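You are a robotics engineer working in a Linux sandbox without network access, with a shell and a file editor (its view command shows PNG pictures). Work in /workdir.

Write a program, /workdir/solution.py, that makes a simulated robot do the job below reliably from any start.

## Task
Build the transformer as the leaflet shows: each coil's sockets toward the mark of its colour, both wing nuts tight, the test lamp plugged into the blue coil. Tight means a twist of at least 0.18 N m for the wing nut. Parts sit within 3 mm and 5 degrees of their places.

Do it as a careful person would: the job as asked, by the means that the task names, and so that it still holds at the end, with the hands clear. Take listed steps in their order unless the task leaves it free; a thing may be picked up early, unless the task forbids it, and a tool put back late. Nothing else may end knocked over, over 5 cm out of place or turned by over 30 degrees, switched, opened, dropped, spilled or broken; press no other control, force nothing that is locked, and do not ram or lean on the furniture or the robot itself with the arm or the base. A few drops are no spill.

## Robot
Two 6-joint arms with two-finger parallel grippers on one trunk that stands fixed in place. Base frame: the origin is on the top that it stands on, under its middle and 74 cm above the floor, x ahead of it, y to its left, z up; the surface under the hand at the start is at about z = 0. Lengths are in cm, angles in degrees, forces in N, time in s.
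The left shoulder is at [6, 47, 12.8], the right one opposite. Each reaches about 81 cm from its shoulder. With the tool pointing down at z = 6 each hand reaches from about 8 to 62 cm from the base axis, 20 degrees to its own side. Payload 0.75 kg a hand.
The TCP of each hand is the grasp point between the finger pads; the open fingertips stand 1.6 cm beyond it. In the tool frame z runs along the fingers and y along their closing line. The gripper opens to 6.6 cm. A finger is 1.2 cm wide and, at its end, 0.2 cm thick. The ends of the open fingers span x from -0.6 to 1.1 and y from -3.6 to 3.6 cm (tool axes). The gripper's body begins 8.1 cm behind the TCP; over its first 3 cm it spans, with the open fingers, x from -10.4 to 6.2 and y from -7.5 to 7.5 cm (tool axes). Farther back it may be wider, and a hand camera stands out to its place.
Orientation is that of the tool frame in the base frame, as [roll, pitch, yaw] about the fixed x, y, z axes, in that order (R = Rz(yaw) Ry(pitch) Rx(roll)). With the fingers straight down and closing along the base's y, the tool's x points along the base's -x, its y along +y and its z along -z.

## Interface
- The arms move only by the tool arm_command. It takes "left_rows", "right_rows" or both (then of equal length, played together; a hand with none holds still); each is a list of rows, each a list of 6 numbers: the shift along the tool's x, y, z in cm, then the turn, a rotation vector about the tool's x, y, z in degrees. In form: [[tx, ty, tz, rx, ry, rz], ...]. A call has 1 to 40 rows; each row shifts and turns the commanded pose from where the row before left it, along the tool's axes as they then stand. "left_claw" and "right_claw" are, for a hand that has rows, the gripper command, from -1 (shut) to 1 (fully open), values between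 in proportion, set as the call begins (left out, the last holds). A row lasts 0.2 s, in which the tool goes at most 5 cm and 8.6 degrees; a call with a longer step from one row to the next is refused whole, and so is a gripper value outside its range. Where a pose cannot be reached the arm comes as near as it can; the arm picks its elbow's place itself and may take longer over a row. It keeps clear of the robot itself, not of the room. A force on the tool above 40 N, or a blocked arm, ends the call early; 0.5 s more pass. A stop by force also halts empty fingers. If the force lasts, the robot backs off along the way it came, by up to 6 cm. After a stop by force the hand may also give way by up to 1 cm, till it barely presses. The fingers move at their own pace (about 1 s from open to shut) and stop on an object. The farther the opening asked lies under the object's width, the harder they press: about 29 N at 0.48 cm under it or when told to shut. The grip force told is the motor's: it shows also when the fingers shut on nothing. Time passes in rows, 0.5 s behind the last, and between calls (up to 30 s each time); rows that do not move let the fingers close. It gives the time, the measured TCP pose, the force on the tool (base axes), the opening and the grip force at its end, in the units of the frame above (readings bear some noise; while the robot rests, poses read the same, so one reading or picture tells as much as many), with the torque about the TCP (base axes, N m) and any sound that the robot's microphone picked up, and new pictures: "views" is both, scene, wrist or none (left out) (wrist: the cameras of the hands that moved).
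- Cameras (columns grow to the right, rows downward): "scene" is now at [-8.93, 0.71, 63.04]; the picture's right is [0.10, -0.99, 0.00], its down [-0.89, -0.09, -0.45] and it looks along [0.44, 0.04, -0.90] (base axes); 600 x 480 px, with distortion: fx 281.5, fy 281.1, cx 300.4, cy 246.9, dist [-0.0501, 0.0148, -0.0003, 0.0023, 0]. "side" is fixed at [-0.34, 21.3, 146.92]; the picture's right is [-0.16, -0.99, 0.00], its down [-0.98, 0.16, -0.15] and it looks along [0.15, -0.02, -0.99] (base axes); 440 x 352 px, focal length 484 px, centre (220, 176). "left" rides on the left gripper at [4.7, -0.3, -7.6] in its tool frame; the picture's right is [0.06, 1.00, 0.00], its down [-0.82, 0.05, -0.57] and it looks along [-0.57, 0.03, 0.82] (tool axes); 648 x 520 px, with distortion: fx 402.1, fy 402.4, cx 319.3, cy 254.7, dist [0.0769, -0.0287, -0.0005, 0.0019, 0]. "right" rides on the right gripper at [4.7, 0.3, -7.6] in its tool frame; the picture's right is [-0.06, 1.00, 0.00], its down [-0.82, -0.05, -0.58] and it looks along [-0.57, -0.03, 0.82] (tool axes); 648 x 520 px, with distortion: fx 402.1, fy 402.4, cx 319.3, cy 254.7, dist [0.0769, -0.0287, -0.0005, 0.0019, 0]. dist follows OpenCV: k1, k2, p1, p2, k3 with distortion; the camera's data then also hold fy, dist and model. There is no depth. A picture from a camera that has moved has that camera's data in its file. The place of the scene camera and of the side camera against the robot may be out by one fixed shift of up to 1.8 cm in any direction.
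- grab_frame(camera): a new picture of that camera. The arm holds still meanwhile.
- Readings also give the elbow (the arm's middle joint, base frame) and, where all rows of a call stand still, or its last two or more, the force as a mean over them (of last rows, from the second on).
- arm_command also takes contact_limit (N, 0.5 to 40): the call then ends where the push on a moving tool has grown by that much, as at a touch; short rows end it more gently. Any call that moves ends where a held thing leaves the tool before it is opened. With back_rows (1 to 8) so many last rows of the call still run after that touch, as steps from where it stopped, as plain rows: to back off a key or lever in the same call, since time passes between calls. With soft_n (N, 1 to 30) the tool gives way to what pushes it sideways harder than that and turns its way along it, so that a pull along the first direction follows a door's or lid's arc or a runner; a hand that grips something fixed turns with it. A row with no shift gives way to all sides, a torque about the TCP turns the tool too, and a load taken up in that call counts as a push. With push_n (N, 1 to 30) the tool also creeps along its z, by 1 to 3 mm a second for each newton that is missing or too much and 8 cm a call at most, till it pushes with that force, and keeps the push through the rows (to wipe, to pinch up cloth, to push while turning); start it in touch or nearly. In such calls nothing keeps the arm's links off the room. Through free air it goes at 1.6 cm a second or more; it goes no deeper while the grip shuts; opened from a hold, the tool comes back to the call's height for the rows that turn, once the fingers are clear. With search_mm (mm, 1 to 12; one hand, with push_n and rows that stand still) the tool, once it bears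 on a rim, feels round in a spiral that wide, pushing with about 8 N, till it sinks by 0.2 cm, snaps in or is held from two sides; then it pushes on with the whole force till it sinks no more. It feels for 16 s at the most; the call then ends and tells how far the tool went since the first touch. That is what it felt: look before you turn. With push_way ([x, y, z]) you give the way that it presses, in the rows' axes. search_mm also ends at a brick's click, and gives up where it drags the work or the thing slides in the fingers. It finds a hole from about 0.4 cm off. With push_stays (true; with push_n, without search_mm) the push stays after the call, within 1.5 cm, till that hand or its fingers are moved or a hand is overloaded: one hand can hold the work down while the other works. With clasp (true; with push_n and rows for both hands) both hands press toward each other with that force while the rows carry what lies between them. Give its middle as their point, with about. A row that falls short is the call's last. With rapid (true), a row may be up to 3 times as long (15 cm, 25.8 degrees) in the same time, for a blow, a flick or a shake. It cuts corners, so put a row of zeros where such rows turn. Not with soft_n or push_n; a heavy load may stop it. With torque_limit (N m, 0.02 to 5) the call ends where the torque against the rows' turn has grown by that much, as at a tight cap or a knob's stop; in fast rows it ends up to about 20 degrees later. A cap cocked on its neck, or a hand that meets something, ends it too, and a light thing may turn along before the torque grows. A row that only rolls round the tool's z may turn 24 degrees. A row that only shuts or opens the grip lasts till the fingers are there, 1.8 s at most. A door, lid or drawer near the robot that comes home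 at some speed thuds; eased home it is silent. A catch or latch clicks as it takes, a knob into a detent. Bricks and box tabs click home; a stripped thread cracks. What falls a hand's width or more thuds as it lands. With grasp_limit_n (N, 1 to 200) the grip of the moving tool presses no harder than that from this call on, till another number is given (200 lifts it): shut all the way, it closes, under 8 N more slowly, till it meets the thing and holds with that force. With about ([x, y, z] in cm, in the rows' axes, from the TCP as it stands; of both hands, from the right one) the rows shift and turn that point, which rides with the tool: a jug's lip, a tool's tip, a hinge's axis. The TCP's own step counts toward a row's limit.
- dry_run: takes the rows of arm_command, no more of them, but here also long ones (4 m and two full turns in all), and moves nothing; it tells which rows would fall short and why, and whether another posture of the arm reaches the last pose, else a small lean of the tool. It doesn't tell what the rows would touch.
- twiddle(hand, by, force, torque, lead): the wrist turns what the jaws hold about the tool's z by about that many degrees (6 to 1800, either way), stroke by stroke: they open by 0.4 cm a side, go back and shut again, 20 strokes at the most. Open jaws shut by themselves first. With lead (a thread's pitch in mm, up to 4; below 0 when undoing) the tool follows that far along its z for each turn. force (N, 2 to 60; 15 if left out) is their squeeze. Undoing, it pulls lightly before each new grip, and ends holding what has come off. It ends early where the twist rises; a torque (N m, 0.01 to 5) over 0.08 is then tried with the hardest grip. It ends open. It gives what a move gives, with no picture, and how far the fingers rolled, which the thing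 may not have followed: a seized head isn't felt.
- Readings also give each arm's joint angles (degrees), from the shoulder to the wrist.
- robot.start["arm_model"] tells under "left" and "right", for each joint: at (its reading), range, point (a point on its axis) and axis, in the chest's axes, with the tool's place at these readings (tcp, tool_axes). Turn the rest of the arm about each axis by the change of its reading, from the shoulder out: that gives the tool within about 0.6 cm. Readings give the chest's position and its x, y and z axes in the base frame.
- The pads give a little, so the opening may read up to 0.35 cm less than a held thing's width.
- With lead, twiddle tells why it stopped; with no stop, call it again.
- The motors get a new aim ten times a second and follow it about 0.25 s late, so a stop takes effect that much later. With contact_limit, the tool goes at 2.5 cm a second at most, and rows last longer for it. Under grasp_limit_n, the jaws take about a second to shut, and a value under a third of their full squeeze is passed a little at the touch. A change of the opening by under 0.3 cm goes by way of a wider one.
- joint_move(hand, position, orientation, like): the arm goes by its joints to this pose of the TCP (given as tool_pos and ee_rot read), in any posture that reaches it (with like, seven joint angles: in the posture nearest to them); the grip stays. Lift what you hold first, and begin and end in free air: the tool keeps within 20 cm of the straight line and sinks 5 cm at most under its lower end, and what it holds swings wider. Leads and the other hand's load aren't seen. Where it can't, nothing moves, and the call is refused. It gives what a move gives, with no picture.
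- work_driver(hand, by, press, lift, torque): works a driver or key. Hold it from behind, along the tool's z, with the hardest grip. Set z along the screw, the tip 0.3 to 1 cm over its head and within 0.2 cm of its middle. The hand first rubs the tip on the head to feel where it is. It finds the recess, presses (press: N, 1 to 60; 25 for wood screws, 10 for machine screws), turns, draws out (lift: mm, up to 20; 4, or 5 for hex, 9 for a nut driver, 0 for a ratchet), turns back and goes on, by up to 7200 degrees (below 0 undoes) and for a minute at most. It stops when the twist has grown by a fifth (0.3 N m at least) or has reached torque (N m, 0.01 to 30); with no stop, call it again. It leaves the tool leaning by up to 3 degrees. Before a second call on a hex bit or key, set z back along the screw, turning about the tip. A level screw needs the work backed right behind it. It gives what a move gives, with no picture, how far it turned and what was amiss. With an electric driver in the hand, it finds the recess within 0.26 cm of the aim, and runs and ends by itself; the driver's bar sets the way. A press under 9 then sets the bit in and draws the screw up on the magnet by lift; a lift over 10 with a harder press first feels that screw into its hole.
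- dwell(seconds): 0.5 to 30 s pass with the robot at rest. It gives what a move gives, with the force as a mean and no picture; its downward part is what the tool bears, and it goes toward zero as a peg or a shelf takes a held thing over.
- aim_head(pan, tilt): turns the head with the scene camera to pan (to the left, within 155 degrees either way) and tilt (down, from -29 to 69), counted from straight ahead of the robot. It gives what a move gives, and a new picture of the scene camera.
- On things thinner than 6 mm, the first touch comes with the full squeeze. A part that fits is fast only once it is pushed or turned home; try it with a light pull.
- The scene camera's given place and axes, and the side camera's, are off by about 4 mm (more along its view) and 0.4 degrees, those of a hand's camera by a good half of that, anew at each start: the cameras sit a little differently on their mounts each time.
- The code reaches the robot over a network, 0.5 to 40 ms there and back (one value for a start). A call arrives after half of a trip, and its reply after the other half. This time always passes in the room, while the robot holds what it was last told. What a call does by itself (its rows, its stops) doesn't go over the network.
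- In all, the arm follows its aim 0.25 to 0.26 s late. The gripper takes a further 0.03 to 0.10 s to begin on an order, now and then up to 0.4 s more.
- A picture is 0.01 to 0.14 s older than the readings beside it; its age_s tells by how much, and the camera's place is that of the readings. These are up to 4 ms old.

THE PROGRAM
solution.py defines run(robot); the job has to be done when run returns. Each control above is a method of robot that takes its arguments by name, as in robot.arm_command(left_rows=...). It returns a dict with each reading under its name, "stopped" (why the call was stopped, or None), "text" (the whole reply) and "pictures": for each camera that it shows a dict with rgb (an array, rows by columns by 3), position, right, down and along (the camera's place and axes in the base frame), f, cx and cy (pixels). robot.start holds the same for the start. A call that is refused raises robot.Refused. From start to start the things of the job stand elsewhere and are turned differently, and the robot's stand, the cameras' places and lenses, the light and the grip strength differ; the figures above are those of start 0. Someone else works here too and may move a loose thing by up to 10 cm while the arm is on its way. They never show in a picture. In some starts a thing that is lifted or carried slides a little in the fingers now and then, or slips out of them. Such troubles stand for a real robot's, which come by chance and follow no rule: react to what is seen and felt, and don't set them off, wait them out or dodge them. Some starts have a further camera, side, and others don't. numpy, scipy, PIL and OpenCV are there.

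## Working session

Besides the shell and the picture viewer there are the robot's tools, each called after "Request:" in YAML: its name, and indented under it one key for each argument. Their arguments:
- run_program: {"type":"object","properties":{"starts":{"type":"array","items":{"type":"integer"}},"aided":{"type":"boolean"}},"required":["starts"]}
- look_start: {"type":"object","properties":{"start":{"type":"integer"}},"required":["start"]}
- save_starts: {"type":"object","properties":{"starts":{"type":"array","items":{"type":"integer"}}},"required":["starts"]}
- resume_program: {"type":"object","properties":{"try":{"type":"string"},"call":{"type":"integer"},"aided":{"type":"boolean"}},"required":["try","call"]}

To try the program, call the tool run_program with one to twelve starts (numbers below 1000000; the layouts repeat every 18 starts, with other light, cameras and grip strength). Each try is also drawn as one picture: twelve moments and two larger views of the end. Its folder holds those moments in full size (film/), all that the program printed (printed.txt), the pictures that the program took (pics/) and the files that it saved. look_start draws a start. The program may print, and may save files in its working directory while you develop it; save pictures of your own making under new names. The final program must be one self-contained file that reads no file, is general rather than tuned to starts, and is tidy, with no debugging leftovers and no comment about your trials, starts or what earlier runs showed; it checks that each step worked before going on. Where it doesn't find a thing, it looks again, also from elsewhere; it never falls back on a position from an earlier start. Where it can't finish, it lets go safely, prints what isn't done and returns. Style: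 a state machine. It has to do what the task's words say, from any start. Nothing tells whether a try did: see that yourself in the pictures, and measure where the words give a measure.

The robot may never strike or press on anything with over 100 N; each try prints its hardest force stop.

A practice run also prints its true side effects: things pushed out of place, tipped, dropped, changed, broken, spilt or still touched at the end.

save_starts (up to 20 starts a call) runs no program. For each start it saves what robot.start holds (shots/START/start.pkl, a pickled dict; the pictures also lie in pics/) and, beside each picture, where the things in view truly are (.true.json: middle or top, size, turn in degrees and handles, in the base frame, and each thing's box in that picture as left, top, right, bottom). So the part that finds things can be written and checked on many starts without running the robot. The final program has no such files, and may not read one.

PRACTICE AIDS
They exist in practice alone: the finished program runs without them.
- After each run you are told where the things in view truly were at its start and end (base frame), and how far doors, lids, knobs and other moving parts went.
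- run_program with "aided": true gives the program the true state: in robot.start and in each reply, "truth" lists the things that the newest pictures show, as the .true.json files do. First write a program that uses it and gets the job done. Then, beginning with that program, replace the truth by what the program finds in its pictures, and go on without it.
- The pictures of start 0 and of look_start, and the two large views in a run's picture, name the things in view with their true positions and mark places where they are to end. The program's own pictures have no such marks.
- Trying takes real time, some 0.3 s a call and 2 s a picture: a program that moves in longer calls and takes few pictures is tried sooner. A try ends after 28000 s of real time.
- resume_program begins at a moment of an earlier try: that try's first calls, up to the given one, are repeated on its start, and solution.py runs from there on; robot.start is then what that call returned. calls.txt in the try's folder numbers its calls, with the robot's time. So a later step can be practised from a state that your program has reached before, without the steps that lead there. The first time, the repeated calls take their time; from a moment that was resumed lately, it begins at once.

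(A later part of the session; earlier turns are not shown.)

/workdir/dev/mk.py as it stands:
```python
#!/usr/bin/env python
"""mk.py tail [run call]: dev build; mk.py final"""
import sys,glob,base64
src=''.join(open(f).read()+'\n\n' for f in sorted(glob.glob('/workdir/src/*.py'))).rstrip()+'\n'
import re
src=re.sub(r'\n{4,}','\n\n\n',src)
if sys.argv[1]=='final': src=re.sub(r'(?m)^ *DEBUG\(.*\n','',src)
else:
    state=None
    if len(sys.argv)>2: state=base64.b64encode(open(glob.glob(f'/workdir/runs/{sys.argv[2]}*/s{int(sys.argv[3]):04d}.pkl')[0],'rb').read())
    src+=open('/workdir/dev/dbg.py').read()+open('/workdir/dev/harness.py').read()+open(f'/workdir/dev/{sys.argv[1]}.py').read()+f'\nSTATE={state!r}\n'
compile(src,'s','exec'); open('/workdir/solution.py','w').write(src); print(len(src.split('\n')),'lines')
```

```bash
cd /workdir && cat src/40_arm.py src/50_plan.py
```

```text
# ---------------------------------------------------------------------------------------------- arms

JOINTS = [0, 1, 3, 4, 5, 6]
FRICTION_LEAD = np.array([[0.09, 0.45, 0.2, 0.1, 0.1, 0.12], [-0.09, -0.7, -0.4, -0.1, -0.1, -0.12]])
LOADED = np.array([0, 1, 1, 0, 0, 0])
JOINT_SCATTER = 0.08
STILL = [0.0] * 6
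FULL_OPENING = 6.6


def hand_pose(p, yaw, lean=(0, 0, 0)):
    return pose(p, rot(lean) @ rot(Z, yaw) @ DOWN)


class Arm:
    """One arm's kinematics, its last readings, and the pose that it is commanded to."""

    def __init__(self, hand, start):
        model, chest = start["arm_model"][hand], pose(start["chest position"], np.transpose(start["chest axes"]))
        self.hand, self.side = hand, 1 if hand == "left" else -1
        self.zero, self.limits = np.array(model["at"])[JOINTS], np.array(model["range"])[JOINTS].T
        self.points = apply(chest, model["point"])[JOINTS]
        self.axes = unit(np.array(model["axis"])[JOINTS]) @ chest[:3, :3].T
        self.tip = chest @ pose(model["tcp"], rot(rotvec(np.transpose(model["tool_axes"]))))
        self.read(start)
        self.command, self.friction = self.reading, FRICTION_LEAD.copy()

    def read(self, reply):
        position, angles, joints, self.width, self.grip, force, moment = (reply[f"{self.hand}_{key}"] for key in (
            "tool_pos", "ee_rot", "joint angles", "grip_width", "grip_force", "contact_force", "moment"))
        self.reading = pose(position, Rotation.from_euler("xyz", angles, degrees=True).as_matrix())
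        self.joints, self.force, self.moment = np.array(joints)[JOINTS], np.array(force), np.array(moment)
        self.jacobian = self.forward(self.joints)[1]

    def forward(self, joints):
        """The tool's pose and its step for a degree of each joint."""
        G, points, axes = np.eye(4), [], []
        for point, axis, angle in zip(self.points, self.axes, joints - self.zero):
            points.append(apply(G, point))
            axes.append(G[:3, :3] @ axis)
            R = rot(axis, angle)
            G = G @ pose(point - R @ point, R)
        T = G @ self.tip
        return T, np.r_[np.radians(np.cross(axes, T[:3, 3] - points)).T, np.transpose(axes)]

    def lean_and_yaw(self, T):
        """A tool's attitude, with the yaw counted in the range that the last joint can reach."""
        axis = np.cross(-Z, T[:3, 2])
        lean = unit(axis) * np.degrees(np.arctan2(norm(axis), -T[2, 2]))
        outward = T[:2, 3] - self.points[0, :2]
        middle = np.degrees(np.arctan2(outward[1], outward[0]))
        return lean, middle + wrap(yaw_of(rot(-lean) @ T[:3, :3] @ DOWN) - middle)

    def solve(self, T):
        """The joint angles for a pose, or None if it is out of easy reach."""
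        outward = T[:2, 3] - self.points[0, :2]
        swing = -self.side * np.degrees(np.arctan2(outward[1], outward[0]))
        joints = np.array([swing, 10, 75, 0, 95, swing + self.side * self.lean_and_yaw(T)[1]])
        for _ in range(25):
            here, jacobian = self.forward(joints)
            step = np.linalg.solve(jacobian.T @ jacobian + 1e-4 * np.eye(6), jacobian.T @ gap(T, here))
            joints = joints + step * min(1, 30 / max(np.abs(step).max(), 1e-9))
            if np.abs(step).max() < 0.05:
                room = np.minimum(joints - self.limits[0], self.limits[1] - joints)
                return joints if (room > [5, 5, 18, 5, 5, 8]).all() and joints[4] > 15 else None
        return None

    def line(self, A, B, stride):
        """Poses from A (left out) to B, as far apart as a row may go."""
        (lean0, yaw0), (lean1, yaw1) = self.lean_and_yaw(A), self.lean_and_yaw(B)
        turn = np.hypot(norm(lean1 - lean0), yaw1 - yaw0)
        count = int(max(norm(B[:3, 3] - A[:3, 3]) / stride, turn / 7.5)) + 1
        return [hand_pose(A[:3, 3] + t * (B[:3, 3] - A[:3, 3]), yaw0 + t * (yaw1 - yaw0), lean0 + t * (lean1 - lean0))
                for t in np.arange(1, count + 1) / count]

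    def rows(self, poses):
        """The rows that take the command through these poses."""
        rows = []
        for B in poses:
            step = gap(B, self.command)
            rolling = norm(step[:3]) + norm(np.cross(step[3:], B[:3, 2])) < 1e-6
            count = int(max(norm(step[:3]) / 4.8, norm(step[3:]) / (23.5 if rolling else 8.4))) + 1
            for _ in range(count):
                rows.append((both(self.command).T @ step / count).tolist())
                self.command = nudged(self.command, step / count)
        return rows

    def roll_left(self):
        """How far the tool can still turn clockwise."""
        return self.limits[1, 5] + np.sign(self.jacobian[3:, 5] @ self.reading[:3, 2]) * -self.joints[5] - 6

    def twist(self):
        """The torque against a clockwise turn of the tool."""
        return -self.moment @ self.reading[:3, 2]

    def lead(self):
        """By how much the command is ahead of each joint."""
        return np.linalg.solve(self.jacobian, gap(self.command, self.reading))

    def lead_for(self, motion, lead):
        """The leads that just overcome friction for joints that are to move, and leave the others at rest."""
        upper, lower = self.friction
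        margin = np.minimum(0.3, (upper - lower) / 2)
        resting = np.clip(lead, lower + margin, upper - margin)
        return np.where(np.abs(motion) < 0.02, resting, np.where(motion > 0, upper, lower))

    def learn(self, asked, moved):
        """Corrects the leads at which the joints break loose, after a move in free air."""
        went = np.abs(moved) > 0.1
        rising = np.where(went, moved, asked) > 0
        surplus = self.lead() - np.where(rising, *self.friction)
        surplus *= np.where(went, 1, 1.5 * (surplus * asked > 0)) * (0.3 + 0.2 * LOADED)
        self.friction += np.where([rising, ~rising], 1, np.where(LOADED, 0.5 * went, 1)) * surplus
        excess = np.maximum(np.diff(self.friction, axis=0) - 0.7 * np.diff(FRICTION_LEAD, axis=0), 0)
        self.friction += excess * [[0.5], [-0.5]]


class Trouble(Exception):
    """A step didn't work."""


class Stopped(Trouble):
    """A move ended early."""


class Lost(Trouble):
    """A thing isn't where it was thought to be."""

    def __init__(self, name, what):
        super().__init__(f"the {name} {what}")
        self.name = name


class Rig:
    """The robot as the job uses it. Poses are true ones, as the belief has them."""

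    def __init__(self, robot):
        self.robot, self.heard = robot, ""
        self.arms = {hand: Arm(hand, robot.start) for hand in HANDS}
        views = {hand: View(hand, robot.start["pictures"][hand]) for hand in HANDS}
        self.belief = Belief(self.arms, {hand: inv(self.arms[hand].reading) @ views[hand].told for hand in HANDS})
        for hand in HANDS:
            self.belief.absorb(views[hand], [hand], 3)

    def call(self, control, **arguments):
        reply = getattr(self.robot, control)(**arguments)
        self.heard += str(reply.get("heard", ""))
        for hand, arm in self.arms.items():
            before = arm.reading
            arm.read(reply)
            self.belief.moved(hand, gap(arm.reading, before))
        return reply

    def picture(self, camera):
        view = View(camera, self.robot.grab_frame(camera=camera)["pictures"][camera])
        if camera in HANDS:
            view.cover_fingers(self.belief.value[camera, "mount"], self.arms[camera].width)
        return view

    def send(self, hand, poses, pause=1, opening=None, **options):
        """Commands poses as the readings have them."""
        arm = self.arms[hand]
        if opening is not None:
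            options[hand + "_claw"] = float(np.clip(2 * opening / FULL_OPENING - 1, -1, 1))
        rows = (arm.rows(poses) if poses else []) + [STILL] * pause
        for first in range(0, len(rows), 40):
            reply = self.call("arm_command", **{hand + "_rows": rows[first:first + 40]}, **options)
            if reply["stopped"] or "out of reach" in reply["text"]:
                arm.command = arm.reading
                raise Stopped(f"the {hand} arm was stopped: {reply['stopped'] or 'out of reach'}")

    def go(self, hand, *goals, stride=3.0, opening=None):
        """Moves through poses in free air, with the joints' friction allowed for."""
        arm, path, poses = self.arms[hand], [self.belief[hand]], []
        for goal in goals:
            path += arm.line(path[-1], goal, stride)
        joints, jacobian, lead = arm.joints, arm.jacobian, arm.lead()
        for A, B in zip(path, path[1:]):
            motion = np.linalg.solve(jacobian.T @ jacobian + 1e-4 * np.eye(6), jacobian.T @ gap(B, A))
            joints = joints + motion
            jacobian, lead = arm.forward(joints)[1], arm.lead_for(motion, lead)
            poses.append(nudged(B, jacobian @ lead - self.belief.reading_error(hand, jacobian)))
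        self.send(hand, poses, opening=opening)
        arm.learn(0 * motion, motion * (np.abs(motion) > 0.25))

    def step(self, hand, goal, point, weights, free=True):
        """One short move of a point toward its goal. Joints that would add more scatter than help stay at rest."""
        arm, tool = self.arms[hand], self.belief[hand]
        measure = weights[:, None] * lever(point - tool[:3, 3])
        effect, error = measure @ arm.jacobian, measure @ gap(goal, tool)
        choices = []
        for used in itertools.product((0, 1), repeat=6):
            A = effect * used
            asked = np.linalg.solve(A.T @ A + 1e-4 * np.eye(6), A.T @ error)
            choices.append((norm(A @ asked - error) ** 2 + JOINT_SCATTER ** 2 * (A * A).sum(), asked))
        asked, before = min(choices, key=lambda choice: choice[0])[1], arm.reading
        lead = arm.lead_for(asked, arm.lead())
        shares = np.linspace(0, 1, int(norm(arm.jacobian[:3] @ asked) / 0.6) + 2)[1:]
        self.send(hand, [nudged(before, arm.jacobian @ (lead + share * asked)) for share in shares])
        if free:
            arm.learn(asked, np.linalg.solve(arm.jacobian, gap(arm.reading, before)))
        return asked.any()

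    def miss(self, hand, goal, point, weights):
        tool = self.belief[hand]
        return norm(weights * (lever(point - tool[:3, 3]) @ gap(goal, tool)))

    def settle(self, hand, goal, point, weights, tolerance, tries=6):
        for _ in range(tries):
            if self.miss(hand, goal, point, weights) < tolerance or not self.step(hand, goal, point, weights):
                break

    def roll(self, hand, degrees, stride, **options):
        """Turns the tool about its own axis, clockwise as seen from the wrist."""
        shares = np.linspace(0, 1, int(abs(degrees) / stride) + 2)[1:]
        self.send(hand, [self.arms[hand].command @ turned(share * degrees) for share in shares], **options)

    def grip(self, hand, opening):
        self.send(hand, [], pause=2 + int(abs(opening - self.arms[hand].width) / 3), opening=opening)
# ------------------------------------------------------------------------------------------ planning

Handle = collections.namedtuple("Handle", "centre axis width bite")
Seat = collections.namedtuple("Seat", "base place entry")
Grasp = collections.namedtuple("Grasp", "hand handle tool seat")
FINGERTIPS, WRIST, REACH = 1.62, 20.0, 59.0
TRUNK = np.array([[[-6.0, -6, 0], [6, 6, 60]]])

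COIL_HANDLES = [Handle([0, 0, 3.2], axis, 5.2, 1.0) for axis in (X, Y)]
WINGS, HUB = NUT_HANDLES = [Handle([0, 0, 1.15], Y, 3.4, 0.8), Handle([0, 0, 0.6], X, 1.5, 0.25)]
HANDLES = {"core": [Handle([0, k * LIMB, 5.1], Y, 2.0, 1.0) for k in (1, -1)],
           "red coil": COIL_HANDLES, "blue coil": COIL_HANDLES,
           "yoke": [Handle([0, 0, 1], X, 2.0, 0.65)],
           "clamp bar": [Handle([0, 0, 0.4], X, 2.0, 0.3)],
           "first nut": NUT_HANDLES, "second nut": NUT_HANDLES,
           "lamp": [Handle([0, 0, 0.95], Y, 3.6, 0.6)]}


def screwed(name, seat):
    return name in NUTS and seat.base == "stand"


def variants(name, seat, step=45):
    """A seat in all the turns in which the thing may sit in it."""
    yaws = range(0, 180, step) if screwed(name, seat) else (0, 180) if SHAPES[name].symmetric else (0,)
    return [seat._replace(place=seat.place @ turned(yaw)) for yaw in yaws]


def toppled(name):
    """The ways in which a part may lie on its side with a handle level, from where it can be set up again."""
    turns = [rot(Y, 90)] if name in ("core", "lamp") else [rot(X, 90), rot(X, -90), rot(Y, 90)] * name.endswith("coil")
    return [pose(-(SHAPES[name].frame @ R[2]).min() * Z, R) for R in turns]


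class Planner:
    """Chooses grasps and paths that are in reach and clear of the things."""

    def __init__(self, rig):
        self.arms, self.belief = rig.arms, rig.belief

    def goal(self, seat):
        return self.belief[seat.base] @ seat.place

    def clearance(self, boxes, T, skip=()):
        """How far boxes at a pose are from the lying things and the robot's trunk."""
        corners = apply(T, boxes[:, CORNERS, range(3)].reshape(-1, 3))
        lo, hi, least = corners.min(0) - 4, corners.max(0) + 4, distance(TRUNK, corners)
        for name in self.belief.known - {"board", *skip, *self.belief.holder}:
            shape, B = SHAPES[name], self.belief[name]
            points = apply(B, shape.frame)
            if (points.min(0) < hi).all() and (points.max(0) > lo).all():
                least = min(least, distance(boxes, apply(inv(T), points)),
                            distance(shape.boxes, apply(inv(B), corners)))
        return least

    def room(self, boxes, T, skip=()):
        """The same with the board and the table."""
        lowest = apply(T, boxes[:, CORNERS, range(3)])[..., 2].min()
        return min(self.clearance(boxes, T, skip), lowest - self.ground(T[:3, 3]))

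    def ground(self, point):
        """The level of the board, or beside it of the table."""
        board = self.belief["board"]
        on_board = (np.abs(apply(inv(board), point))[:2] < SHAPES["board"].hi[:2] + 1).all()
        return board[2, 3] - (0 if on_board else BOARD_TOP)

    def stretch(self, hand, T):
        """The distance of the wrist from the shoulder."""
        return norm(T[:3, 3] - WRIST * T[:3, 2] - self.arms[hand].points[1])

    def in_reach(self, hand, T):
        """A pose leaned toward the shoulder as far as the arm needs."""
        axis = unit(np.cross(T[:3, 3] - self.arms[hand].points[1], Z))
        for _ in range(30):
            if self.stretch(hand, T) < REACH - 1:
                break
            T = nudged(T, np.r_[0, 0, 0, 2 * axis])
        return T

    def strain(self, hand, T, lift):
        """The cost of holding the tool at a pose and lifting it from there."""
        lean, stretch = np.degrees(np.arccos(np.clip(-T[2, 2], -1, 1))), self.stretch(hand, raised(T, lift))
        return lean / 60 + max(stretch - 54, 0) ** 2 / 20 if lean < 56 and stretch < REACH else np.inf

    def crowding(self, name, grasp, T, gap):
        """The cost of what is near the hand at a pose, with its fingers that much wider than the thing."""
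        room = self.room(hand_boxes(grasp.handle.width + gap), T, [name])
        return 6 * max(0.25 - room, 0) if room > -0.1 and self.arms[grasp.hand].solve(T) is not None else np.inf

    def best_grasp(self, name, here, seats):
        """The cost and the grasp that best takes a thing from a pose to one of the seats."""
        goals, found = [self.goal(seat) for seat in seats], []
        handles, leans = ([WINGS], [0]) if screwed(name, seats[0]) else (HANDLES[name], range(-180, 180, 10))
        for handle, way, lean, hand in itertools.product(handles, (1, -1), leans, HANDS):
            closing = way * handle.axis
            along = rot(handle.axis, lean) @ -Z
            for share in (1, 0.7, 0.3) if (here[:3, :3] @ along)[2] < -0.5 else ():
                tool = pose(handle.centre + along * (share * handle.bite - FINGERTIPS),
                            np.array([np.cross(closing, along), closing, along]).T)
                cost = self.strain(hand, here @ tool, 2) + 1.5 * (1 - share) + (handle is HUB)
                for seat, goal in zip(seats, goals) if cost < np.inf else ():
                    end = goal @ tool
                    facing = end[:2, 0] @ unit(self.arms[hand].points[0, :2] - goal[:2, 3])
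                    found.append((cost + self.strain(hand, end, seat.entry + 1) - 0.3 * facing,
                                  Grasp(hand, handle, tool, seat)))
        best = np.inf, None
        for cost, grasp in sorted(found, key=lambda item: item[0]):
            if cost < best[0]:
                cost += self.crowding(name, grasp, here @ grasp.tool, 1.0)
            if cost < best[0]:
                cost += self.crowding(name, grasp, self.goal(grasp.seat) @ grasp.tool, 0.3)
            if cost < best[0]:
                best = cost, grasp
        return best

    def spots(self, name, toward):
        """Free places for standing a thing on the board: those on its way toward a point come first."""
        shape, board, here = SHAPES[name], self.belief["board"], self.belief[name][:3, 3]
        places = [pose([x, y, 0], rot(Z, yaw)) for x in np.arange(-10, 11, 2.5) for y in np.arange(-25, 26, 2.5)
                  for yaw in range(0, 180 if shape.symmetric else 360, 45)]
        for place in sorted(places, key=lambda T: norm(apply(board, T[:3, 3]) - [here, toward]).sum()):
            inside = (np.abs(apply(place, shape.frame))[:, :2] < SHAPES["board"].hi[:2] - 1).all()
            if inside and self.clearance(shape.boxes, board @ place, [name]) > 2.5:
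                yield Seat("board", place, 0.5)

    def next_grasp(self, name, seat):
        """The grasp that takes a thing to its seat, or else to a place from where another grasp does."""
        here, seats = self.belief[name], variants(name, seat)
        cost, grasp = self.best_grasp(name, here, seats)
        ways = [(cost, grasp)] if grasp else []
        for spot in self.spots(name, self.goal(seat)[:3, 3]) if cost > 3 else ():
            onward = self.best_grasp(name, self.goal(spot), seats)[0]
            if onward < 3:
                cost, grasp = self.best_grasp(name, here, variants(name, spot))
                ways += [(cost + onward + 2, grasp)] if grasp else []
            if len(ways) > 12:
                break
        if not ways:
            raise Lost(name, "seems to lie where no grasp takes it to its place")
        return min(ways, key=lambda item: item[0])[1]

    def nearest_spot(self, name, grasp):
        """A place for standing a held thing."""
        tool, ways = inv(self.belief.value[name]), []
        for spot in self.spots(name, self.belief[name][:3, 3]):
            for seat in variants(name, spot):
                T = self.goal(seat) @ tool
                cost = self.strain(grasp.hand, T, 2) + abs(gap(T, self.belief[grasp.hand])[5]) / 180
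                if cost < np.inf and self.crowding(name, grasp, T, 1.0) < 1:
                    ways.append((cost, seat))
            if len(ways) > 12:
                break
        if not ways:
            raise Trouble(f"there is no place to stand the {name}")
        return min(ways, key=lambda item: item[0])[1]

    def route(self, hand, goal, width):
        """Poses that rise, pass over the things and come down on a goal."""
        arm, start, belief = self.arms[hand], self.belief[hand], self.belief
        bodies = [(hand_boxes(width), np.eye(4))]
        bodies += [(SHAPES[name].boxes, belief.value[name]) for name, by in belief.holder.items() if by == hand]
        line, rises = [start] + arm.line(start, goal, 1.5), []
        for T in line:
            rise = 0.0
            while rise < 18 and min(self.room(boxes, self.in_reach(hand, raised(T, rise)) @ B)
                                    for boxes, B in bodies) < 1.3:
                rise += 0.75
            rises.append(rise)
        if max(rises) == 0:
            return [goal]
        rises = np.array([max(rises[max(i - 1, 0):i + 2]) for i in range(len(line))])
        ridge = [0]
        while ridge[-1] < len(line) - 1:
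            slopes = (rises[ridge[-1] + 1:] - rises[ridge[-1]]) / np.arange(1, len(line) - ridge[-1])
            ridge.append(len(line) - 1 - slopes[::-1].argmax())
        return [self.in_reach(hand, raised(line[i], rises[i])) for i in ridge] + [goal]
```

```bash
cd /workdir && cat src/60_hand.py
```

```text
# ------------------------------------------------------------------------------------------ handling

SEATED = 0.2
FIRST_TWIST, TIGHT = 0.14, 0.42
REGRIP_OPENING = 4.8
FEELS = 0.12 * np.array([[0, 0], [0, 0], [1, 0], [-1, 0], [0, 1], [0, -1], [2, 0], [-2, 0]])


def entered(name):
    """The level over its seat at which a part has gone in; nuts and lamp are then still to be fastened."""
    return 0.85 if name in NUTS else 0.6 if name == "lamp" else SEATED


class Handler:
    """Picks things up, sets them in, screws them on and lets go of them."""

    def __init__(self, rig):
        self.rig, self.arms, self.belief, self.planner = rig, rig.arms, rig.belief, Planner(rig)

    def travel(self, hand, goal, opening=None):
        opening = None if hand in self.belief.holder.values() else opening
        width = max(self.arms[hand].width, opening or 0)
        self.rig.go(hand, *self.planner.route(hand, goal, width), opening=opening)

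    def rise(self, hand, height):
        tool = self.belief[hand]
        self.rig.go(hand, raised(tool, min(height, 2.5)), self.planner.in_reach(hand, raised(tool, height)), stride=1.2)

    def sight(self, hand, name, shift, turn):
        """Looks at a thing that may have shifted and turned by so much."""
        self.belief.loosen(name, spread(shift, turn))
        if not seen(name, self.belief.observe(self.rig.picture(hand), [name])):
            raise Lost(name, "isn't where it was")

    def approach(self, name, grasp):
        """Brings the open fingers round a thing."""
        rig, belief, hand = self.rig, self.belief, grasp.hand
        self.travel(hand, self.planner.in_reach(hand, raised(belief[name] @ grasp.tool, 5)), FULL_OPENING)
        self.sight(hand, name, [0.3, 0.3, 0.02], [0.1, 0.1, 3])
        rig.go(hand, raised(belief[name] @ grasp.tool, 2.5), raised(belief[name] @ grasp.tool, 0.5), stride=1.2,
               opening=min(grasp.handle.width + 1.6, FULL_OPENING))
        self.sight(hand, name, [0.1, 0.1, 0.01], [0.1, 0.1, 1])

    def take(self, name, grasp, tolerance=0.13):
        """Shuts the fingers on a thing, which lines it up with them."""
        belief, hand, handle = self.belief, grasp.hand, grasp.handle
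        goal = belief[name] @ grasp.tool
        self.rig.settle(hand, goal, goal[:3, 3], spread([0.7, 0.7, 1], 0.04), tolerance)
        self.rig.grip(hand, 0)
        self.rig.heard = ""
        if not self.gripped(grasp):
            raise Lost(name, "wasn't caught by the fingers")
        belief.attach(name, hand)
        belief.loosen(name, spread([0.08, 0.4, 0.05], [4, 1, 6]))
        held, change = belief.entry(name)
        axis, offset = held[:3, :3] @ handle.axis, held[:3, :3] @ handle.centre
        swing = np.degrees(np.cross(axis, np.sign(axis[1]) * Y))
        belief.tell((lever(offset) @ change)[[1, 3, 5]], [-held[1, 3] - offset[1], swing[0], swing[2]],
                    [0.04, 0.7, 0.7])

    def gripped(self, grasp):
        return -0.4 < self.arms[grasp.hand].width - grasp.handle.width < 0.15

    def check_hold(self, name, grasp, shift=0.03, turn=0.4):
        """Looks how a thing sits in the fingers. Tells whether the picture shows the work well, too."""
        view = self.rig.picture(grasp.hand)
        fits = self.belief.follow(view, name, shift, turn)
        DEBUG("held", {k: np.round(v, 2) for k, v in fits.items()})
        fit, weight = pooled(self.belief.observe(view), self.belief.work())
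        if not (seen(name, fits) and self.gripped(grasp)):
            raise Trouble(f"the {name} has slipped")
        return fit > FOUND + 0.05 and weight > 40

    def check_from_afar(self, name, grasp):
        """Looks at the work and a held thing with the other two cameras."""
        shown = False
        for camera in ("scene", OTHER[grasp.hand]):
            view = self.rig.picture(camera)
            shown |= seen("stand", self.belief.observe(view))
            DEBUG("before", self.belief.relative(name, grasp.seat.base), self.belief.doubt(name, grasp.seat.base)[:3])
            fits = self.belief.absorb(view, [name], 3)
            DEBUG("afar", np.round(pooled(fits, [name]), 2), self.belief.relative(name, grasp.seat.base), self.belief.doubt(name, grasp.seat.base)[:3])
        if not shown:
            raise Lost("stand", "isn't where it was")

    def level(self, name, seat):
        return (inv(self.planner.goal(seat)) @ self.belief[name])[2, 3]

    def aim(self, name, seat, height):
        """For a held thing at a height over a seat: the tool's pose, the point that counts, the errors' weights."""
        place, swing = raised(self.planner.goal(seat), height), 0.015 * SHAPES[name].radius
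        return place @ inv(self.belief.value[name]), place[:3, 3], spread([1, 1, 0.35], [max(swing, 0.04), 0.04, swing])

    def lower(self, name, seat, to, stride, pushes):
        """Lowers a held thing step by step, pushing a little harder where it sticks. Tells whether it got there."""
        stalls = 0
        while (before := self.level(name, seat)) > to and stalls < pushes and "snap" not in self.rig.heard:
            height = max(before - stride, to - 0.2) - 0.4 * stalls
            self.rig.step(self.belief.holder[name], *self.aim(name, seat, height), free=False)
            stalls = stalls + 1 if before - self.level(name, seat) < 0.08 else 0
            DEBUG("level", inv(self.planner.goal(seat)) @ self.belief[name])
        return before <= to

    def put_down(self, name, grasp):
        """Stands a held thing on the board."""
        hand, seat = grasp.hand, grasp.seat
        self.travel(hand, self.planner.in_reach(hand, self.aim(name, seat, 2.5)[0]))
        self.belief.follow(view := self.rig.picture(hand), name, 0.08, 1.5)
        self.belief.observe(view)
        self.rig.go(hand, self.aim(name, seat, 0.8)[0], stride=0.7)
        self.lower(name, seat, -0.15, 0.5, 1)

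    def set_in(self, name, grasp):
        """Brings a held thing over its seat and lowers it, feeling whether it goes in."""
        rig, hand, seat = self.rig, grasp.hand, grasp.seat
        self.travel(hand, self.planner.in_reach(hand, self.aim(name, seat, seat.entry + 2)[0]))
        if not self.check_hold(name, grasp, 0.08, 1.5):
            self.check_from_afar(name, grasp)
        axes, height = rot(Z, yaw_of(self.belief.relative(hand, seat.base) @ pose(R=DOWN)))[:, :2], seat.entry
        for feel in FEELS:
            tried = seat._replace(place=shifted(seat.place, axes @ feel))
            rig.go(hand, self.aim(name, tried, height + 0.6)[0], stride=0.7)
            rig.settle(hand, *self.aim(name, tried, height + 0.3), 0.1, 4)
            self.check_hold(name, grasp)
            rig.settle(hand, *self.aim(name, tried, height + 0.25), 0.05)
            DEBUG("hover", inv(self.planner.goal(seat)) @ self.belief[name], self.belief.doubt(name, seat.base))
            if self.lower(name, tried, seat.entry - 0.35, 0.35, 2):
                self.lower(name, seat, 0.03, 0.6, 1 if name in NUTS else 2)
            self.belief.jostled(seat.base)
            self.check_hold(name, grasp, 0.05, 1)
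            DEBUG("end", inv(self.planner.goal(seat)) @ self.belief[name])
            if self.level(name, seat) < entered(name):
                return
            self.check_from_afar(name, grasp)
            height = max(self.level(name, seat), seat.entry)
        raise Trouble(f"the {name} doesn't go in")

    def push_home(self, name, grasp):
        """Pushes a plug in until it snaps or goes no deeper."""
        self.lower(name, grasp.seat, -1, 0.3, 5)
        self.belief.jostled(grasp.seat.base)
        self.check_hold(name, grasp, 0.05, 1)
        if "snap" not in self.rig.heard and self.level(name, grasp.seat) > SEATED:
            raise Trouble(f"the {name} doesn't go home")

    def square_up(self, name, grasp, seat):
        """Steers the part that a held plug sits in square onto its own seat, from which the push may have turned it."""
        part, square = grasp.seat.base, Seat(seat.base, seat.place @ grasp.seat.place, 0)
        for _ in range(3):
            DEBUG("square", inv(self.planner.goal(seat)) @ self.belief[part], inv(self.planner.goal(square)) @ self.belief[name])
            if abs(yaw_of(inv(self.planner.goal(seat)) @ self.belief[part])) < 2:
                break
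            self.rig.settle(grasp.hand, *self.aim(name, square, self.level(name, square)), 0.06, 2)
            self.belief.jostled(part)
            self.check_hold(name, grasp, 0.05, 1)

    def let_go(self, name, grasp):
        """Opens the fingers and draws them off."""
        if name in self.belief.holder:
            self.belief.detach(name)
        self.rig.grip(grasp.hand, min(grasp.handle.width + 0.7, FULL_OPENING))
        self.rise(grasp.hand, 5.5)
        self.rig.grip(grasp.hand, FULL_OPENING)

    def sight_on_stud(self, name, grasp):
        """Looks at a nut on its stud, which may have turned any way."""
        belief, view = self.belief, self.rig.picture(grasp.hand)
        level = np.clip(self.level(name, grasp.seat), 0, entered(name))
        belief.cov = belief.cov + belief.sway(0.02, 0.2)
        belief.observe(view, [name])
        guesses = [("stand", raised(seat.place, level), spread([0.05, 0.05, 0.12], [0.7, 0.7, 6]))
                   for seat in variants(name, grasp.seat, 12)]
        if not belief.discover([view], name, guesses):
            raise Lost(name, "isn't on its stud")
        DEBUG("nut", belief.relative(name, "stand"), belief.relative(grasp.hand, name))

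    def stroke(self, name, grasp):
        """Gives a held nut up to half a turn. Tells whether it met resistance."""
        try:
            self.rig.roll(grasp.hand, min(180, self.arms[grasp.hand].roll_left()), 12, torque_limit=FIRST_TWIST)
        except Stopped:
            return True
        return False

    def regrip(self, name, grasp, degrees):
        """Lets go of a nut on its stud, turns the hand by so much and takes the nut anew."""
        belief, hand = self.belief, grasp.hand
        belief.detach(name)
        self.rig.grip(hand, REGRIP_OPENING)
        self.rig.roll(hand, degrees, 23)
        self.sight_on_stud(name, grasp)
        if abs(gap(belief[name] @ grasp.tool, belief[hand])[5]) > 90:
            belief.value[name] = belief.value[name] @ turned(180)
        self.take(name, grasp, 0.2)

    def tighten(self, name, grasp):
        """Takes a nut by its hub, where the fingers can't slip past its wings, and twists it tight."""
        arm, hub = self.arms[grasp.hand], grasp._replace(handle=HUB, tool=turned(90) @ grasp.tool)
        self.regrip(name, hub, -90 if arm.roll_left() < 200 else 90)
        if self.level(name, grasp.seat) > SEATED:
            raise Trouble(f"the {name} binds before it is down")
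        while arm.twist() < TIGHT:
            if arm.roll_left() < 5 or not self.gripped(hub):
                raise Trouble(f"the {name} doesn't come tight")
            self.rig.roll(grasp.hand, 5, 5, pause=2)
```

```bash
cd /workdir && cat src/70_job.py; cat dev/job.py dev/dbg.py dev/harness.py dev/p.sh dev/ld.py
```

```text
# ----------------------------------------------------------------------------------------------- job

ORDER = ("core", "red coil", "blue coil", "yoke", "clamp bar", *NUTS, "lamp")
FASTENED = (*NUTS, "lamp")
WORK_AREA = np.array([[10, -35], [55, 35]])
HEAD_AIMS = [(0, 58), (20, 52), (-20, 52), (0, 66), (0, 45)]
ASIDE = np.array([30, 32, 26])
LOOKOUTS = [(-1.5, 27, 23), (-11, 25, 22), (9, 25, 22), (-2, 16, 24), (-11, 14, 22), (7, 14, 22), (-2, 36, 24)]
WAITING = (-1.5, 35, 23)
MOST_TROUBLES, MOST_STROKES = 8, 24


class Job:
    """The state machine. Each state is a method that gives the next state."""

    def __init__(self, robot):
        self.rig = Rig(robot)
        self.handler = Handler(self.rig)
        self.robot, self.belief, self.planner = robot, self.rig.belief, self.handler.planner
        self.name, self.grasp, self.red_side, self.located = ORDER[0], None, None, False
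        self.built, self.studs, self.handled, self.troubles = {}, {}, set(), collections.Counter()

    def run(self, state):
        while state:
            try:
                DEBUG(self.hook(state))
                state = state()
            except (Trouble, self.robot.Refused) as trouble:
                print(f"Trouble at the {self.name}: {trouble}.")
                if isinstance(trouble, Lost) and trouble.name == "stand":
                    self.located = False
                elif isinstance(trouble, Lost):
                    self.belief.note_ghost(trouble.name)
                    self.drop(trouble.name)
                self.troubles[self.name] += 1
                state = self.recover if self.troubles[self.name] <= MOST_TROUBLES else self.give_up

    # Helpers

    def drop(self, name):
        """Gives up what was known of a thing's place."""
        self.belief.forget(name)
        self.built.pop(name, None)

    def seat(self, name):
        """Where a part belongs."""
        if name == "core":
            return Seat("stand", pose(), 2.0)
        if name.endswith("coil"):
            upon = turned(180 * round(yaw_of(self.belief.relative("core", "stand")) / 180))
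            return Seat("core", upon @ pose([0, LIMB * self.red_side * (1 if name == "red coil" else -1), 2]), 4.6)
        if name == "yoke":
            return Seat("core", pose(CORE_HEIGHT * Z), 0.6)
        if name == "clamp bar":
            return Seat("stand", pose(BAR_LEVEL * Z), STUD_TOP - BAR_LEVEL)
        if name == "lamp":
            return Seat("blue coil", pose(SOCKETS), LAMP_PINS)
        level = BAR_LEVEL + BAR_THICKNESS
        return Seat("stand", pose([0, POST * self.studs[name], level]), STUD_TOP - level)

    def offset(self, name):
        return inv(self.planner.goal(self.seat(name))) @ self.belief[name]

    def in_place(self, name):
        """Whether a part sits in its seat, though it may still have to be fastened."""
        T = self.offset(name)
        yaw = 0 if name in NUTS else wrap(yaw_of(T), 180 if SHAPES[name].symmetric else 360)
        return norm(T[:2, 3]) < 0.3 and abs(T[2, 3]) < entered(name) + 0.1 and max(tilt_of(T), abs(yaw)) < 5

    def share_studs(self):
        """Gives each nut the stud on its side."""
        sides = [self.belief.relative(name, "stand")[1, 3] if name in self.belief.known else 0 for name in NUTS]
        self.studs = dict(zip(NUTS, (1, -1) if sides[0] > sides[1] else (-1, 1)))

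    def station(self, hand, place):
        """Takes a hand over its end of the board, looking along it."""
        board, side = self.belief["board"], self.rig.arms[hand].side
        yaw = wrap(yaw_of(board), 180)
        goal = hand_pose(board[:3, 3] + rot(Z, yaw) @ (np.array(place) * [1, side, 1]), yaw - 90 * side)
        if norm(gap(goal, self.belief[hand]) * spread(1, 0.1)) > 2:
            self.handler.travel(hand, self.planner.in_reach(hand, goal), FULL_OPENING)

    def guesses(self, name):
        """The ways in which a part that has been handled may sit in its seat."""
        if name not in self.handled or self.seat(name).base not in self.belief.known:
            return []
        return [(seat.base, raised(seat.place, level), spread([0.05, 0.05, 0.15], [1, 1, 5]))
                for seat in variants(name, self.seat(name), 12) for level in ((0.1, 0.45) if name in NUTS else (0,))]

    def area(self, name, margin):
        """The corners of the ground that a thing covers."""
        points = apply(self.belief[name], SHAPES[name].frame)[:, :2]
        return np.array([points.min(0) - margin, points.max(0) + margin])

    def rests(self, name):
        """The ways in which a part may lie, the likeliest first, each with the area where it may."""
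        level, board, fixture = self.belief["board"][2, 3], self.area("board", 2), FIXTURES.get(name)
        found = [(pose(level * Z), board)]
        if fixture:
            area = self.area(fixture, 0) if fixture in self.belief.known else board
            found.insert(0, (pose((level - SHAPES[fixture].lo[2]) * Z), area))
        if name in self.handled:
            found.append((pose(self.belief["stand"][2, 3] * Z), self.area("stand", 0)))
            found += [(raised(T, level), board) for T in toppled(name)]
        return found

    def read_marks(self, views):
        """Which of the stand's marks is the red one."""
        lead = 0
        for view, side in itertools.product(views, (1, -1)):
            points = MARK * [1, side, 1] + np.outer(np.linspace(-2.2, 2.2, 9), Y)
            points = apply(inv(self.belief.camera(view)[0]) @ self.belief["stand"], points)
            for pixel in view.pixel(points[view.shows(points)]):
                lead += side * (view.colour(pixel[None], [RED], 2) - view.colour(pixel[None], [BLUE], 2))
        return np.sign(lead) if abs(lead) > 3 else None

    def look_over(self, lookout):
        """Takes pictures of the board from both ends and from the head, and drops what they don't show."""
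        for hand in HANDS:
            self.station(hand, lookout)
        views, support = [self.rig.picture(camera) for camera in (*HANDS, "scene")], collections.Counter()
        for view in views[::-1]:
            for name, (fit, weight) in self.belief.observe(view).items():
                support[name] += (fit - FOUND + 0.1) * weight / SHAPES[name].weight
        DEBUG("support", {k: round(float(v), 2) for k, v in support.items()}, self.hook(views))
        if support["stand"] < 0:
            raise Lost("stand", "isn't where it was")
        for name in PARTS:
            if support[name] < -0.1:
                self.drop(name)
        return views

    def free_hand(self):
        """Opens the working hand and draws it off."""
        if self.name in self.belief.holder:
            self.belief.forget(self.name)
        if self.grasp and self.rig.arms[self.grasp.hand].width < FULL_OPENING - 0.3:
            self.rig.grip(self.grasp.hand, min(self.grasp.handle.width + 1, FULL_OPENING))
            self.handler.rise(self.grasp.hand, 5)

    def carries(self):
        """Whether the working hand holds a part that isn't in its seat."""
        return self.name in self.belief.holder and self.handler.gripped(self.grasp) and not self.in_place(self.name)

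    def back_off(self):
        """Lifts a held part clear of its seat."""
        offset = self.offset(self.name)
        if norm(offset[:2, 3]) < 1:
            self.handler.rise(self.grasp.hand, 1.5 + max(self.seat(self.name).entry - offset[2, 3], 0))

    def grasp_for_board(self):
        """The present grasp, with a place near by for standing the part."""
        return self.grasp._replace(seat=self.planner.nearest_spot(self.name, self.grasp))

    # States

    def locate(self):
        """Finds the stand and the board with the head's camera."""
        belief = self.belief
        for hand, arm in self.rig.arms.items():
            self.handler.travel(hand, hand_pose(ASIDE * [1, arm.side, 1], -45 * arm.side), FULL_OPENING)
        for pan, tilt in HEAD_AIMS:
            self.rig.call("aim_head", pan=pan, tilt=tilt)
            belief.loosen("scene", spread(0.2, 0.3))
            views = [self.rig.picture("scene")]
            if not belief.discover(views, "stand", (), [(pose(PLATE_TOP * Z), WORK_AREA)]):
                continue
            for name, place in self.built.items():
                belief.mount(name, "stand", place, spread(0.03, 0.2))
            rests = [(pose(BOARD_TOP * Z), self.area("stand", 2))]
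            if "board" in belief.known or belief.discover(views, "board", (), rests):
                self.located = True
                return self.survey
        raise Trouble("the stand and its board aren't to be seen")

    def survey(self):
        """Looks for the parts, from other places too while the next one isn't found."""
        belief = self.belief
        for lookout in LOOKOUTS:
            views = self.look_over(lookout)
            self.red_side = self.red_side or self.read_marks(views)
            for name in PARTS:
                if name not in belief.known and belief.discover(views, name, self.guesses(name), self.rests(name)):
                    if name in FIXTURES and name not in self.handled and belief.relative(name, "board")[2, 3] > 0.5:
                        belief.mount(FIXTURES[name], name, pose(), spread(0.1, 0.1))
            if self.red_side and self.name in belief.known:
                return self.carry if belief.holder else self.choose
        raise Trouble(f"the {self.name} isn't to be seen")

    def choose(self):
        """Takes the leaflet's first step that isn't done, and plans its grasp."""
        todo = [name for name in ORDER if name not in self.built]
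        if not todo:
            return self.inspect
        name = self.name = todo[0]
        if name not in self.belief.known:
            return self.survey
        if name in NUTS and not self.studs:
            self.share_studs()
        if self.in_place(name) and name not in FASTENED:
            return self.confirm
        self.grasp = self.planner.next_grasp(name, self.seat(name))
        DEBUG("grasp", self.grasp.hand, self.grasp.tool, self.grasp.seat.base, self.grasp.seat.place)
        return self.pick

    def pick(self):
        name, grasp = self.name, self.grasp
        self.station(OTHER[grasp.hand], WAITING)
        self.handler.approach(name, grasp)
        self.handled.add(name)
        self.handler.take(name, grasp)
        if name in FASTENED and self.in_place(name):
            return self.screw if name in NUTS else self.plug
        self.handler.rise(grasp.hand, 2.5)
        self.handler.check_hold(name, grasp, 0.1, 2)
        return self.carry

    def carry(self):
        return self.put_down if self.grasp.seat.base == "board" else self.place

    def put_down(self):
        self.handler.put_down(self.name, self.grasp)
        return self.release

    def place(self):
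        self.handler.set_in(self.name, self.grasp)
        return self.screw if self.name in NUTS else self.plug if self.name == "lamp" else self.release

    def release(self):
        self.handler.let_go(self.name, self.grasp)
        self.handler.sight(self.grasp.hand, self.name, 0.08, 1.5)
        DEBUG("released", self.offset(self.name))
        return self.choose

    def screw(self):
        for _ in range(MOST_STROKES):
            if self.handler.stroke(self.name, self.grasp):
                return self.tighten
            self.handler.regrip(self.name, self.grasp, -180)
        raise Trouble(f"the {self.name} doesn't run down")

    def tighten(self):
        self.handler.tighten(self.name, self.grasp)
        self.handler.let_go(self.name, self.grasp)
        self.handler.sight_on_stud(self.name, self.grasp)
        return self.confirm

    def plug(self):
        self.handler.push_home(self.name, self.grasp)
        self.handler.square_up(self.name, self.grasp, self.seat(self.grasp.seat.base))
        self.handler.let_go(self.name, self.grasp)
        self.handler.sight(self.grasp.hand, self.name, 0.08, 1.5)
        return self.confirm if self.in_place(self.name) else self.choose

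    def confirm(self):
        """Notes a part as built in, resting flat on its seat."""
        name, seat, T = self.name, self.seat(self.name), self.offset(self.name)
        flat, change = self.belief.between(self.belief.thing(seat.base), self.belief.thing(name))
        self.belief.loosen(name, spread([0, 0, 0.2], [2, 2, 0]))
        error = gap(seat.place @ turned(yaw_of(T)), flat)
        self.belief.tell(change[2:5], error[2:5], [0.02, 0.15, 0.15])
        self.built[name] = self.belief.relative(name, "stand")
        return self.choose

    def recover(self):
        """Gets the hands clear. A held part is stood on the board, unless it is the lamp or the stand is lost."""
        if not self.carries():
            self.free_hand()
        else:
            self.back_off()
            if self.located and self.name != "lamp":
                self.grasp = self.grasp_for_board()
                return self.put_down
        return self.survey if self.located else self.locate

    def inspect(self):
        """Looks the finished work over with the hands clear."""
        self.look_over(LOOKOUTS[0])
        return self.finish if len(self.built) == len(ORDER) else self.choose

    def finish(self):
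        print("The transformer is built.")

    def give_up(self):
        with contextlib.suppress(Trouble, self.robot.Refused):
            if self.carries():
                self.back_off()
                self.handler.put_down(self.name, self.grasp_for_board())
        with contextlib.suppress(Trouble, self.robot.Refused):
            self.free_hand()
        print("Not done:", ", ".join(name for name in ORDER if name not in self.built))


def run(robot):
    job = Job(robot)
    job.run(job.locate)
def main(rig, more):
    global Rig
    R = Rig; Rig = lambda r: rig; job = Job(rig.robot); Rig = R
    def hook(state):
        if isinstance(state, list): return dumpviews(rig, state) or ''
        d = {k: v for k, v in job.__dict__.items() if k not in ('rig', 'handler', 'robot', 'belief', 'planner', 'hook', 'grasp')}
        g = job.grasp and (job.grasp.hand, tuple(job.grasp.handle), job.grasp.tool, tuple(job.grasp.seat))
        if state.__name__ in ('confirm', 'recover', 'place', 'put_down', 'screw', 'release', 'tighten', 'plug'): truth(rig.robot, job.name, 'stand')
        dump(rig, '%s %s' % (state.__name__, job.name), job=d, grasp=g, state=state.__name__)
    job.hook = hook
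    state = job.locate
    if more:
        job.__dict__.update(more['job']); g = more['grasp']; state = getattr(job, more['state'])
        job.grasp = g and Grasp(g[0], Handle(*g[1]), g[2], Seat(*g[3]))
    job.run(state)
def overlay(b,view,names=None,label=''):
    im=cv2.resize(np.ascontiguousarray(np.uint8(view.image)[:,:,::-1]),None,fx=2,fy=2,interpolation=cv2.INTER_CUBIC)
    names=list(b.known)+([view.camera] if view.camera in HANDS else []) if names is None else names
    cam=b.camera(view)
    for n,rows in b.visible(view,names).items():
        px,nr,_=view.project(b.between(cam,b.thing(n))[0],rows)
        for p,q in zip(px,nr):
            t=q[::-1]*[1,-1]; a,c=(p+.25-t*1.2)*2*16,(p+.25+t*1.2)*2*16
            cv2.line(im,tuple(int(v) for v in a),tuple(int(v) for v in c),(0,255,255) if n in b.holder else (0,255,0),1,cv2.LINE_AA,4)
    if view.camera in HANDS: im=np.ascontiguousarray(im[::-1,::-1])
    cv2.putText(im,label,(5,30),0,.9,(255,0,255),2)
    return im
def DEBUG(*a): a[0] is None or print('    ',*[ps(v) if getattr(v,'shape',0)==(4,4) else v for v in a])
def ps(T): return '(%.2f %.2f %.2f | %.1f %.1f %.1f)'%(*T[:3,3],*Rotation.from_matrix(T[:3,:3]).as_euler('xyz',degrees=True))

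# ---- dev harness
import pickle, base64, time as _time, builtins, traceback
np.set_printoptions(suppress=True, linewidth=220, precision=2)
_F = open('dev.txt', 'w')
def print(*a, **k):
    builtins.print(*a, file=_F, flush=True)
    if a and isinstance(a[0], str) and a[0].startswith(('Trouble', 'Not done', 'The trans')): builtins.print(*a)
class Spy:
    def __init__(s, robot, n=0):
        s.r, s.start, s.Refused, s.n, s.log, s.truth, s.rig = robot, robot.start, robot.Refused, n, [], robot.start.get('truth'), None
    def __getattr__(s, k):
        def f(**a):
            try: r = getattr(s.r, k)(**a)
            finally: s.n += 1
            if r.get('truth'): s.truth = r['truth']
            s.log.append((s.n, k, a, {q: v for q, v in r.items() if q != 'pictures'}, {h: x.command for h, x in s.rig.arms.items()} if s.rig else None))
            if k not in ('grab_frame', 'aim_head', 'dry_run'):
                h = a.get('hand') or ('left' if 'left_rows' in a else 'right')
                extra = [l for l in r['text'].split('\n') if not l.startswith(('left_', 'right_', 'chest', 'head', 'time_s', 'left joints', 'right joints')) and l.strip()]
                print('  #%d %.0fs %s %s p%s F%s M%s w%.2f g%.0f %s' % (s.n, r['time_s'], k[:7], h[0], r[h + '_tool_pos'], r[h + '_contact_force'], r[h + '_moment'], r[h + '_grip_width'], r[h + '_grip_force'], extra or r['stopped'] or ''))
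            return r
        return f
TRUE = {'iron core': 'core', 'iron yoke': 'yoke', 'test lamp': 'lamp', 'core stand': 'stand', 'red coil': 0, 'blue coil': 0, 'clamp bar': 0, 'wing nut': 0}
def truth(spy, *names):
    names = ['wing nut' if 'nut' in n else n for n in names]
    for t in spy.truth or []:
        if t['name'] in TRUE and (not names or (TRUE[t['name']] or t['name']) in names): print('   TRUE', t['name'], t['centre'], t['yaw'], t['tilt'], t['foot_top_z'])
def watch(rig):
    spy = rig.robot; spy.rig = rig
    old = Belief.observe
    def observe(b, view, unsure=()):
        f = old(b, view, unsure)
        print('  #%d look %s' % (spy.n, view.camera), ' '.join('%s %.2f/%d' % (n, *v) for n, v in f.items()), *['| %s %s' % (n, ps(b.value[n])) for n in b.holder])
        if unsure and f.get(unsure[0], (0, 0))[0] < FOUND: truth(spy, *unsure)
        cv2.imwrite('o%04d%s.jpg' % (spy.n, view.camera[0]), overlay(b, view, label=str(spy.n)), [1, 80])
        return f
    Belief.observe = observe
def dump(rig, tag, **more):
    b = rig.belief
    pickle.dump(dict(n=rig.robot.n, arms={h: a.__dict__ for h, a in rig.arms.items()}, belief={k: v for k, v in b.__dict__.items() if k != 'arms'}, more=more), open('s%04d.pkl' % rig.robot.n, 'wb'))
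    print('== STATE', rig.robot.n, tag)
def dumpviews(rig, views):
    pickle.dump([dict(v.__dict__, image=np.uint8(v.image), cache={}) for v in views], open('v%04d.pkl' % rig.robot.n, 'wb'))
def restore(robot):
    d = pickle.loads(base64.b64decode(STATE))
    rig = Rig.__new__(Rig); rig.robot = Spy(robot, d['n']); rig.arms = {}
    for h in HANDS:
        rig.arms[h] = Arm.__new__(Arm); rig.arms[h].__dict__.update(d['arms'][h])
    rig.belief = Belief.__new__(Belief); rig.belief.__dict__.update(d['belief']); rig.belief.arms = rig.arms
    return rig, d['more']
def run(robot):
    rig, more = restore(robot) if STATE else (Rig(Spy(robot)), None)
    watch(rig)
    try: main(rig, more)
    except Exception: print(traceback.format_exc()); raise
    finally:
        pickle.dump(rig.robot.log, open('log.pkl', 'wb')); print('cpu', _time.process_time())
#!/bin/bash
d=$(ls -d /workdir/runs/${1:-*}* | tail -1); echo $d
cut -c1-${W:-200} $d/dev.txt | sed 's/arm_com //; s/ M\[[^]]*, \([^],]*\)\]/ Mz\1/; s/ w[0-9.]* g[0-9]* $//'
import sys,time,pickle,glob; sys.path.insert(0,'/workdir/dev')
from mont import mont
exec(''.join(open(f).read() for f in sorted(glob.glob('/workdir/src/*.py'))+['/workdir/dev/dbg.py']))
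np.set_printoptions(suppress=True,linewidth=220,precision=2)
def log(run): return pickle.load(open(glob.glob(f'/workdir/runs/{run}*/log.pkl')[0],'rb'))
def start(n): return pickle.load(open(f'/workdir/shots/{n}/start.pkl','rb'))

def state(run,n):
    d=pickle.load(open(glob.glob(f'/workdir/runs/{run}*/s{n:04d}.pkl')[0],'rb')); rig=Rig.__new__(Rig); rig.arms={}
    for h in HANDS: rig.arms[h]=Arm.__new__(Arm); rig.arms[h].__dict__.update(d['arms'][h])
    rig.belief=Belief.__new__(Belief); rig.belief.__dict__.update(d['belief']); rig.belief.arms=rig.arms; rig.belief.__dict__.setdefault('ghosts',[]); rig.more=d['more']
    return rig
def views(run,n):
    out=[]
    for d in pickle.load(open(glob.glob(f'/workdir/runs/{run}*/v{n:04d}.pkl')[0],'rb')):
        v=View.__new__(View); v.__dict__.update(d); v.image=np.float32(v.image); out.append(v)
    return out
import json
def pictures(run):
    """call number -> picture dict"""
    d=glob.glob(f'/workdir/runs/{run}*')[0]; files=sorted(glob.glob(d+'/pics/*.png'),key=lambda f:int(f.split('/')[-1].split('_')[0]))
    calls=[e for e in log(run) if e[1] in ('grab_frame','aim_head')]; files=files[len(files)-len(calls):]
    assert len(files)==len(calls),(len(files),len(calls))
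    return {e[0]:f for e,f in zip(calls,files) if e[1]=='grab_frame'}
def load_picture(f):
    j=json.load(open(f[:-4]+'.json')); j['rgb']=cv2.imread(f)[:,:,::-1]; return j
def replay(run,rig,first,last):
    """yields (n, view or None, entry) after feeding the readings"""
    P=pictures(run)
    for e in log(run):
        if first<e[0]<=last:
            for hand,arm in rig.arms.items() if e[1]!='grab_frame' else ():
                before=arm.reading; arm.read(e[3]); rig.belief.moved(hand,gap(arm.reading,before))
            v=None
            if e[0] in P:
                c=e[2]['camera']; v=View(c,load_picture(P[e[0]]))
                if c in HANDS: v.cover_fingers(rig.belief.value[c,'mount'],rig.arms[c].width)
            yield e[0],v,e
```

```bash
cd /workdir && python dev/mk.py job
```

```text
1878 lines
```

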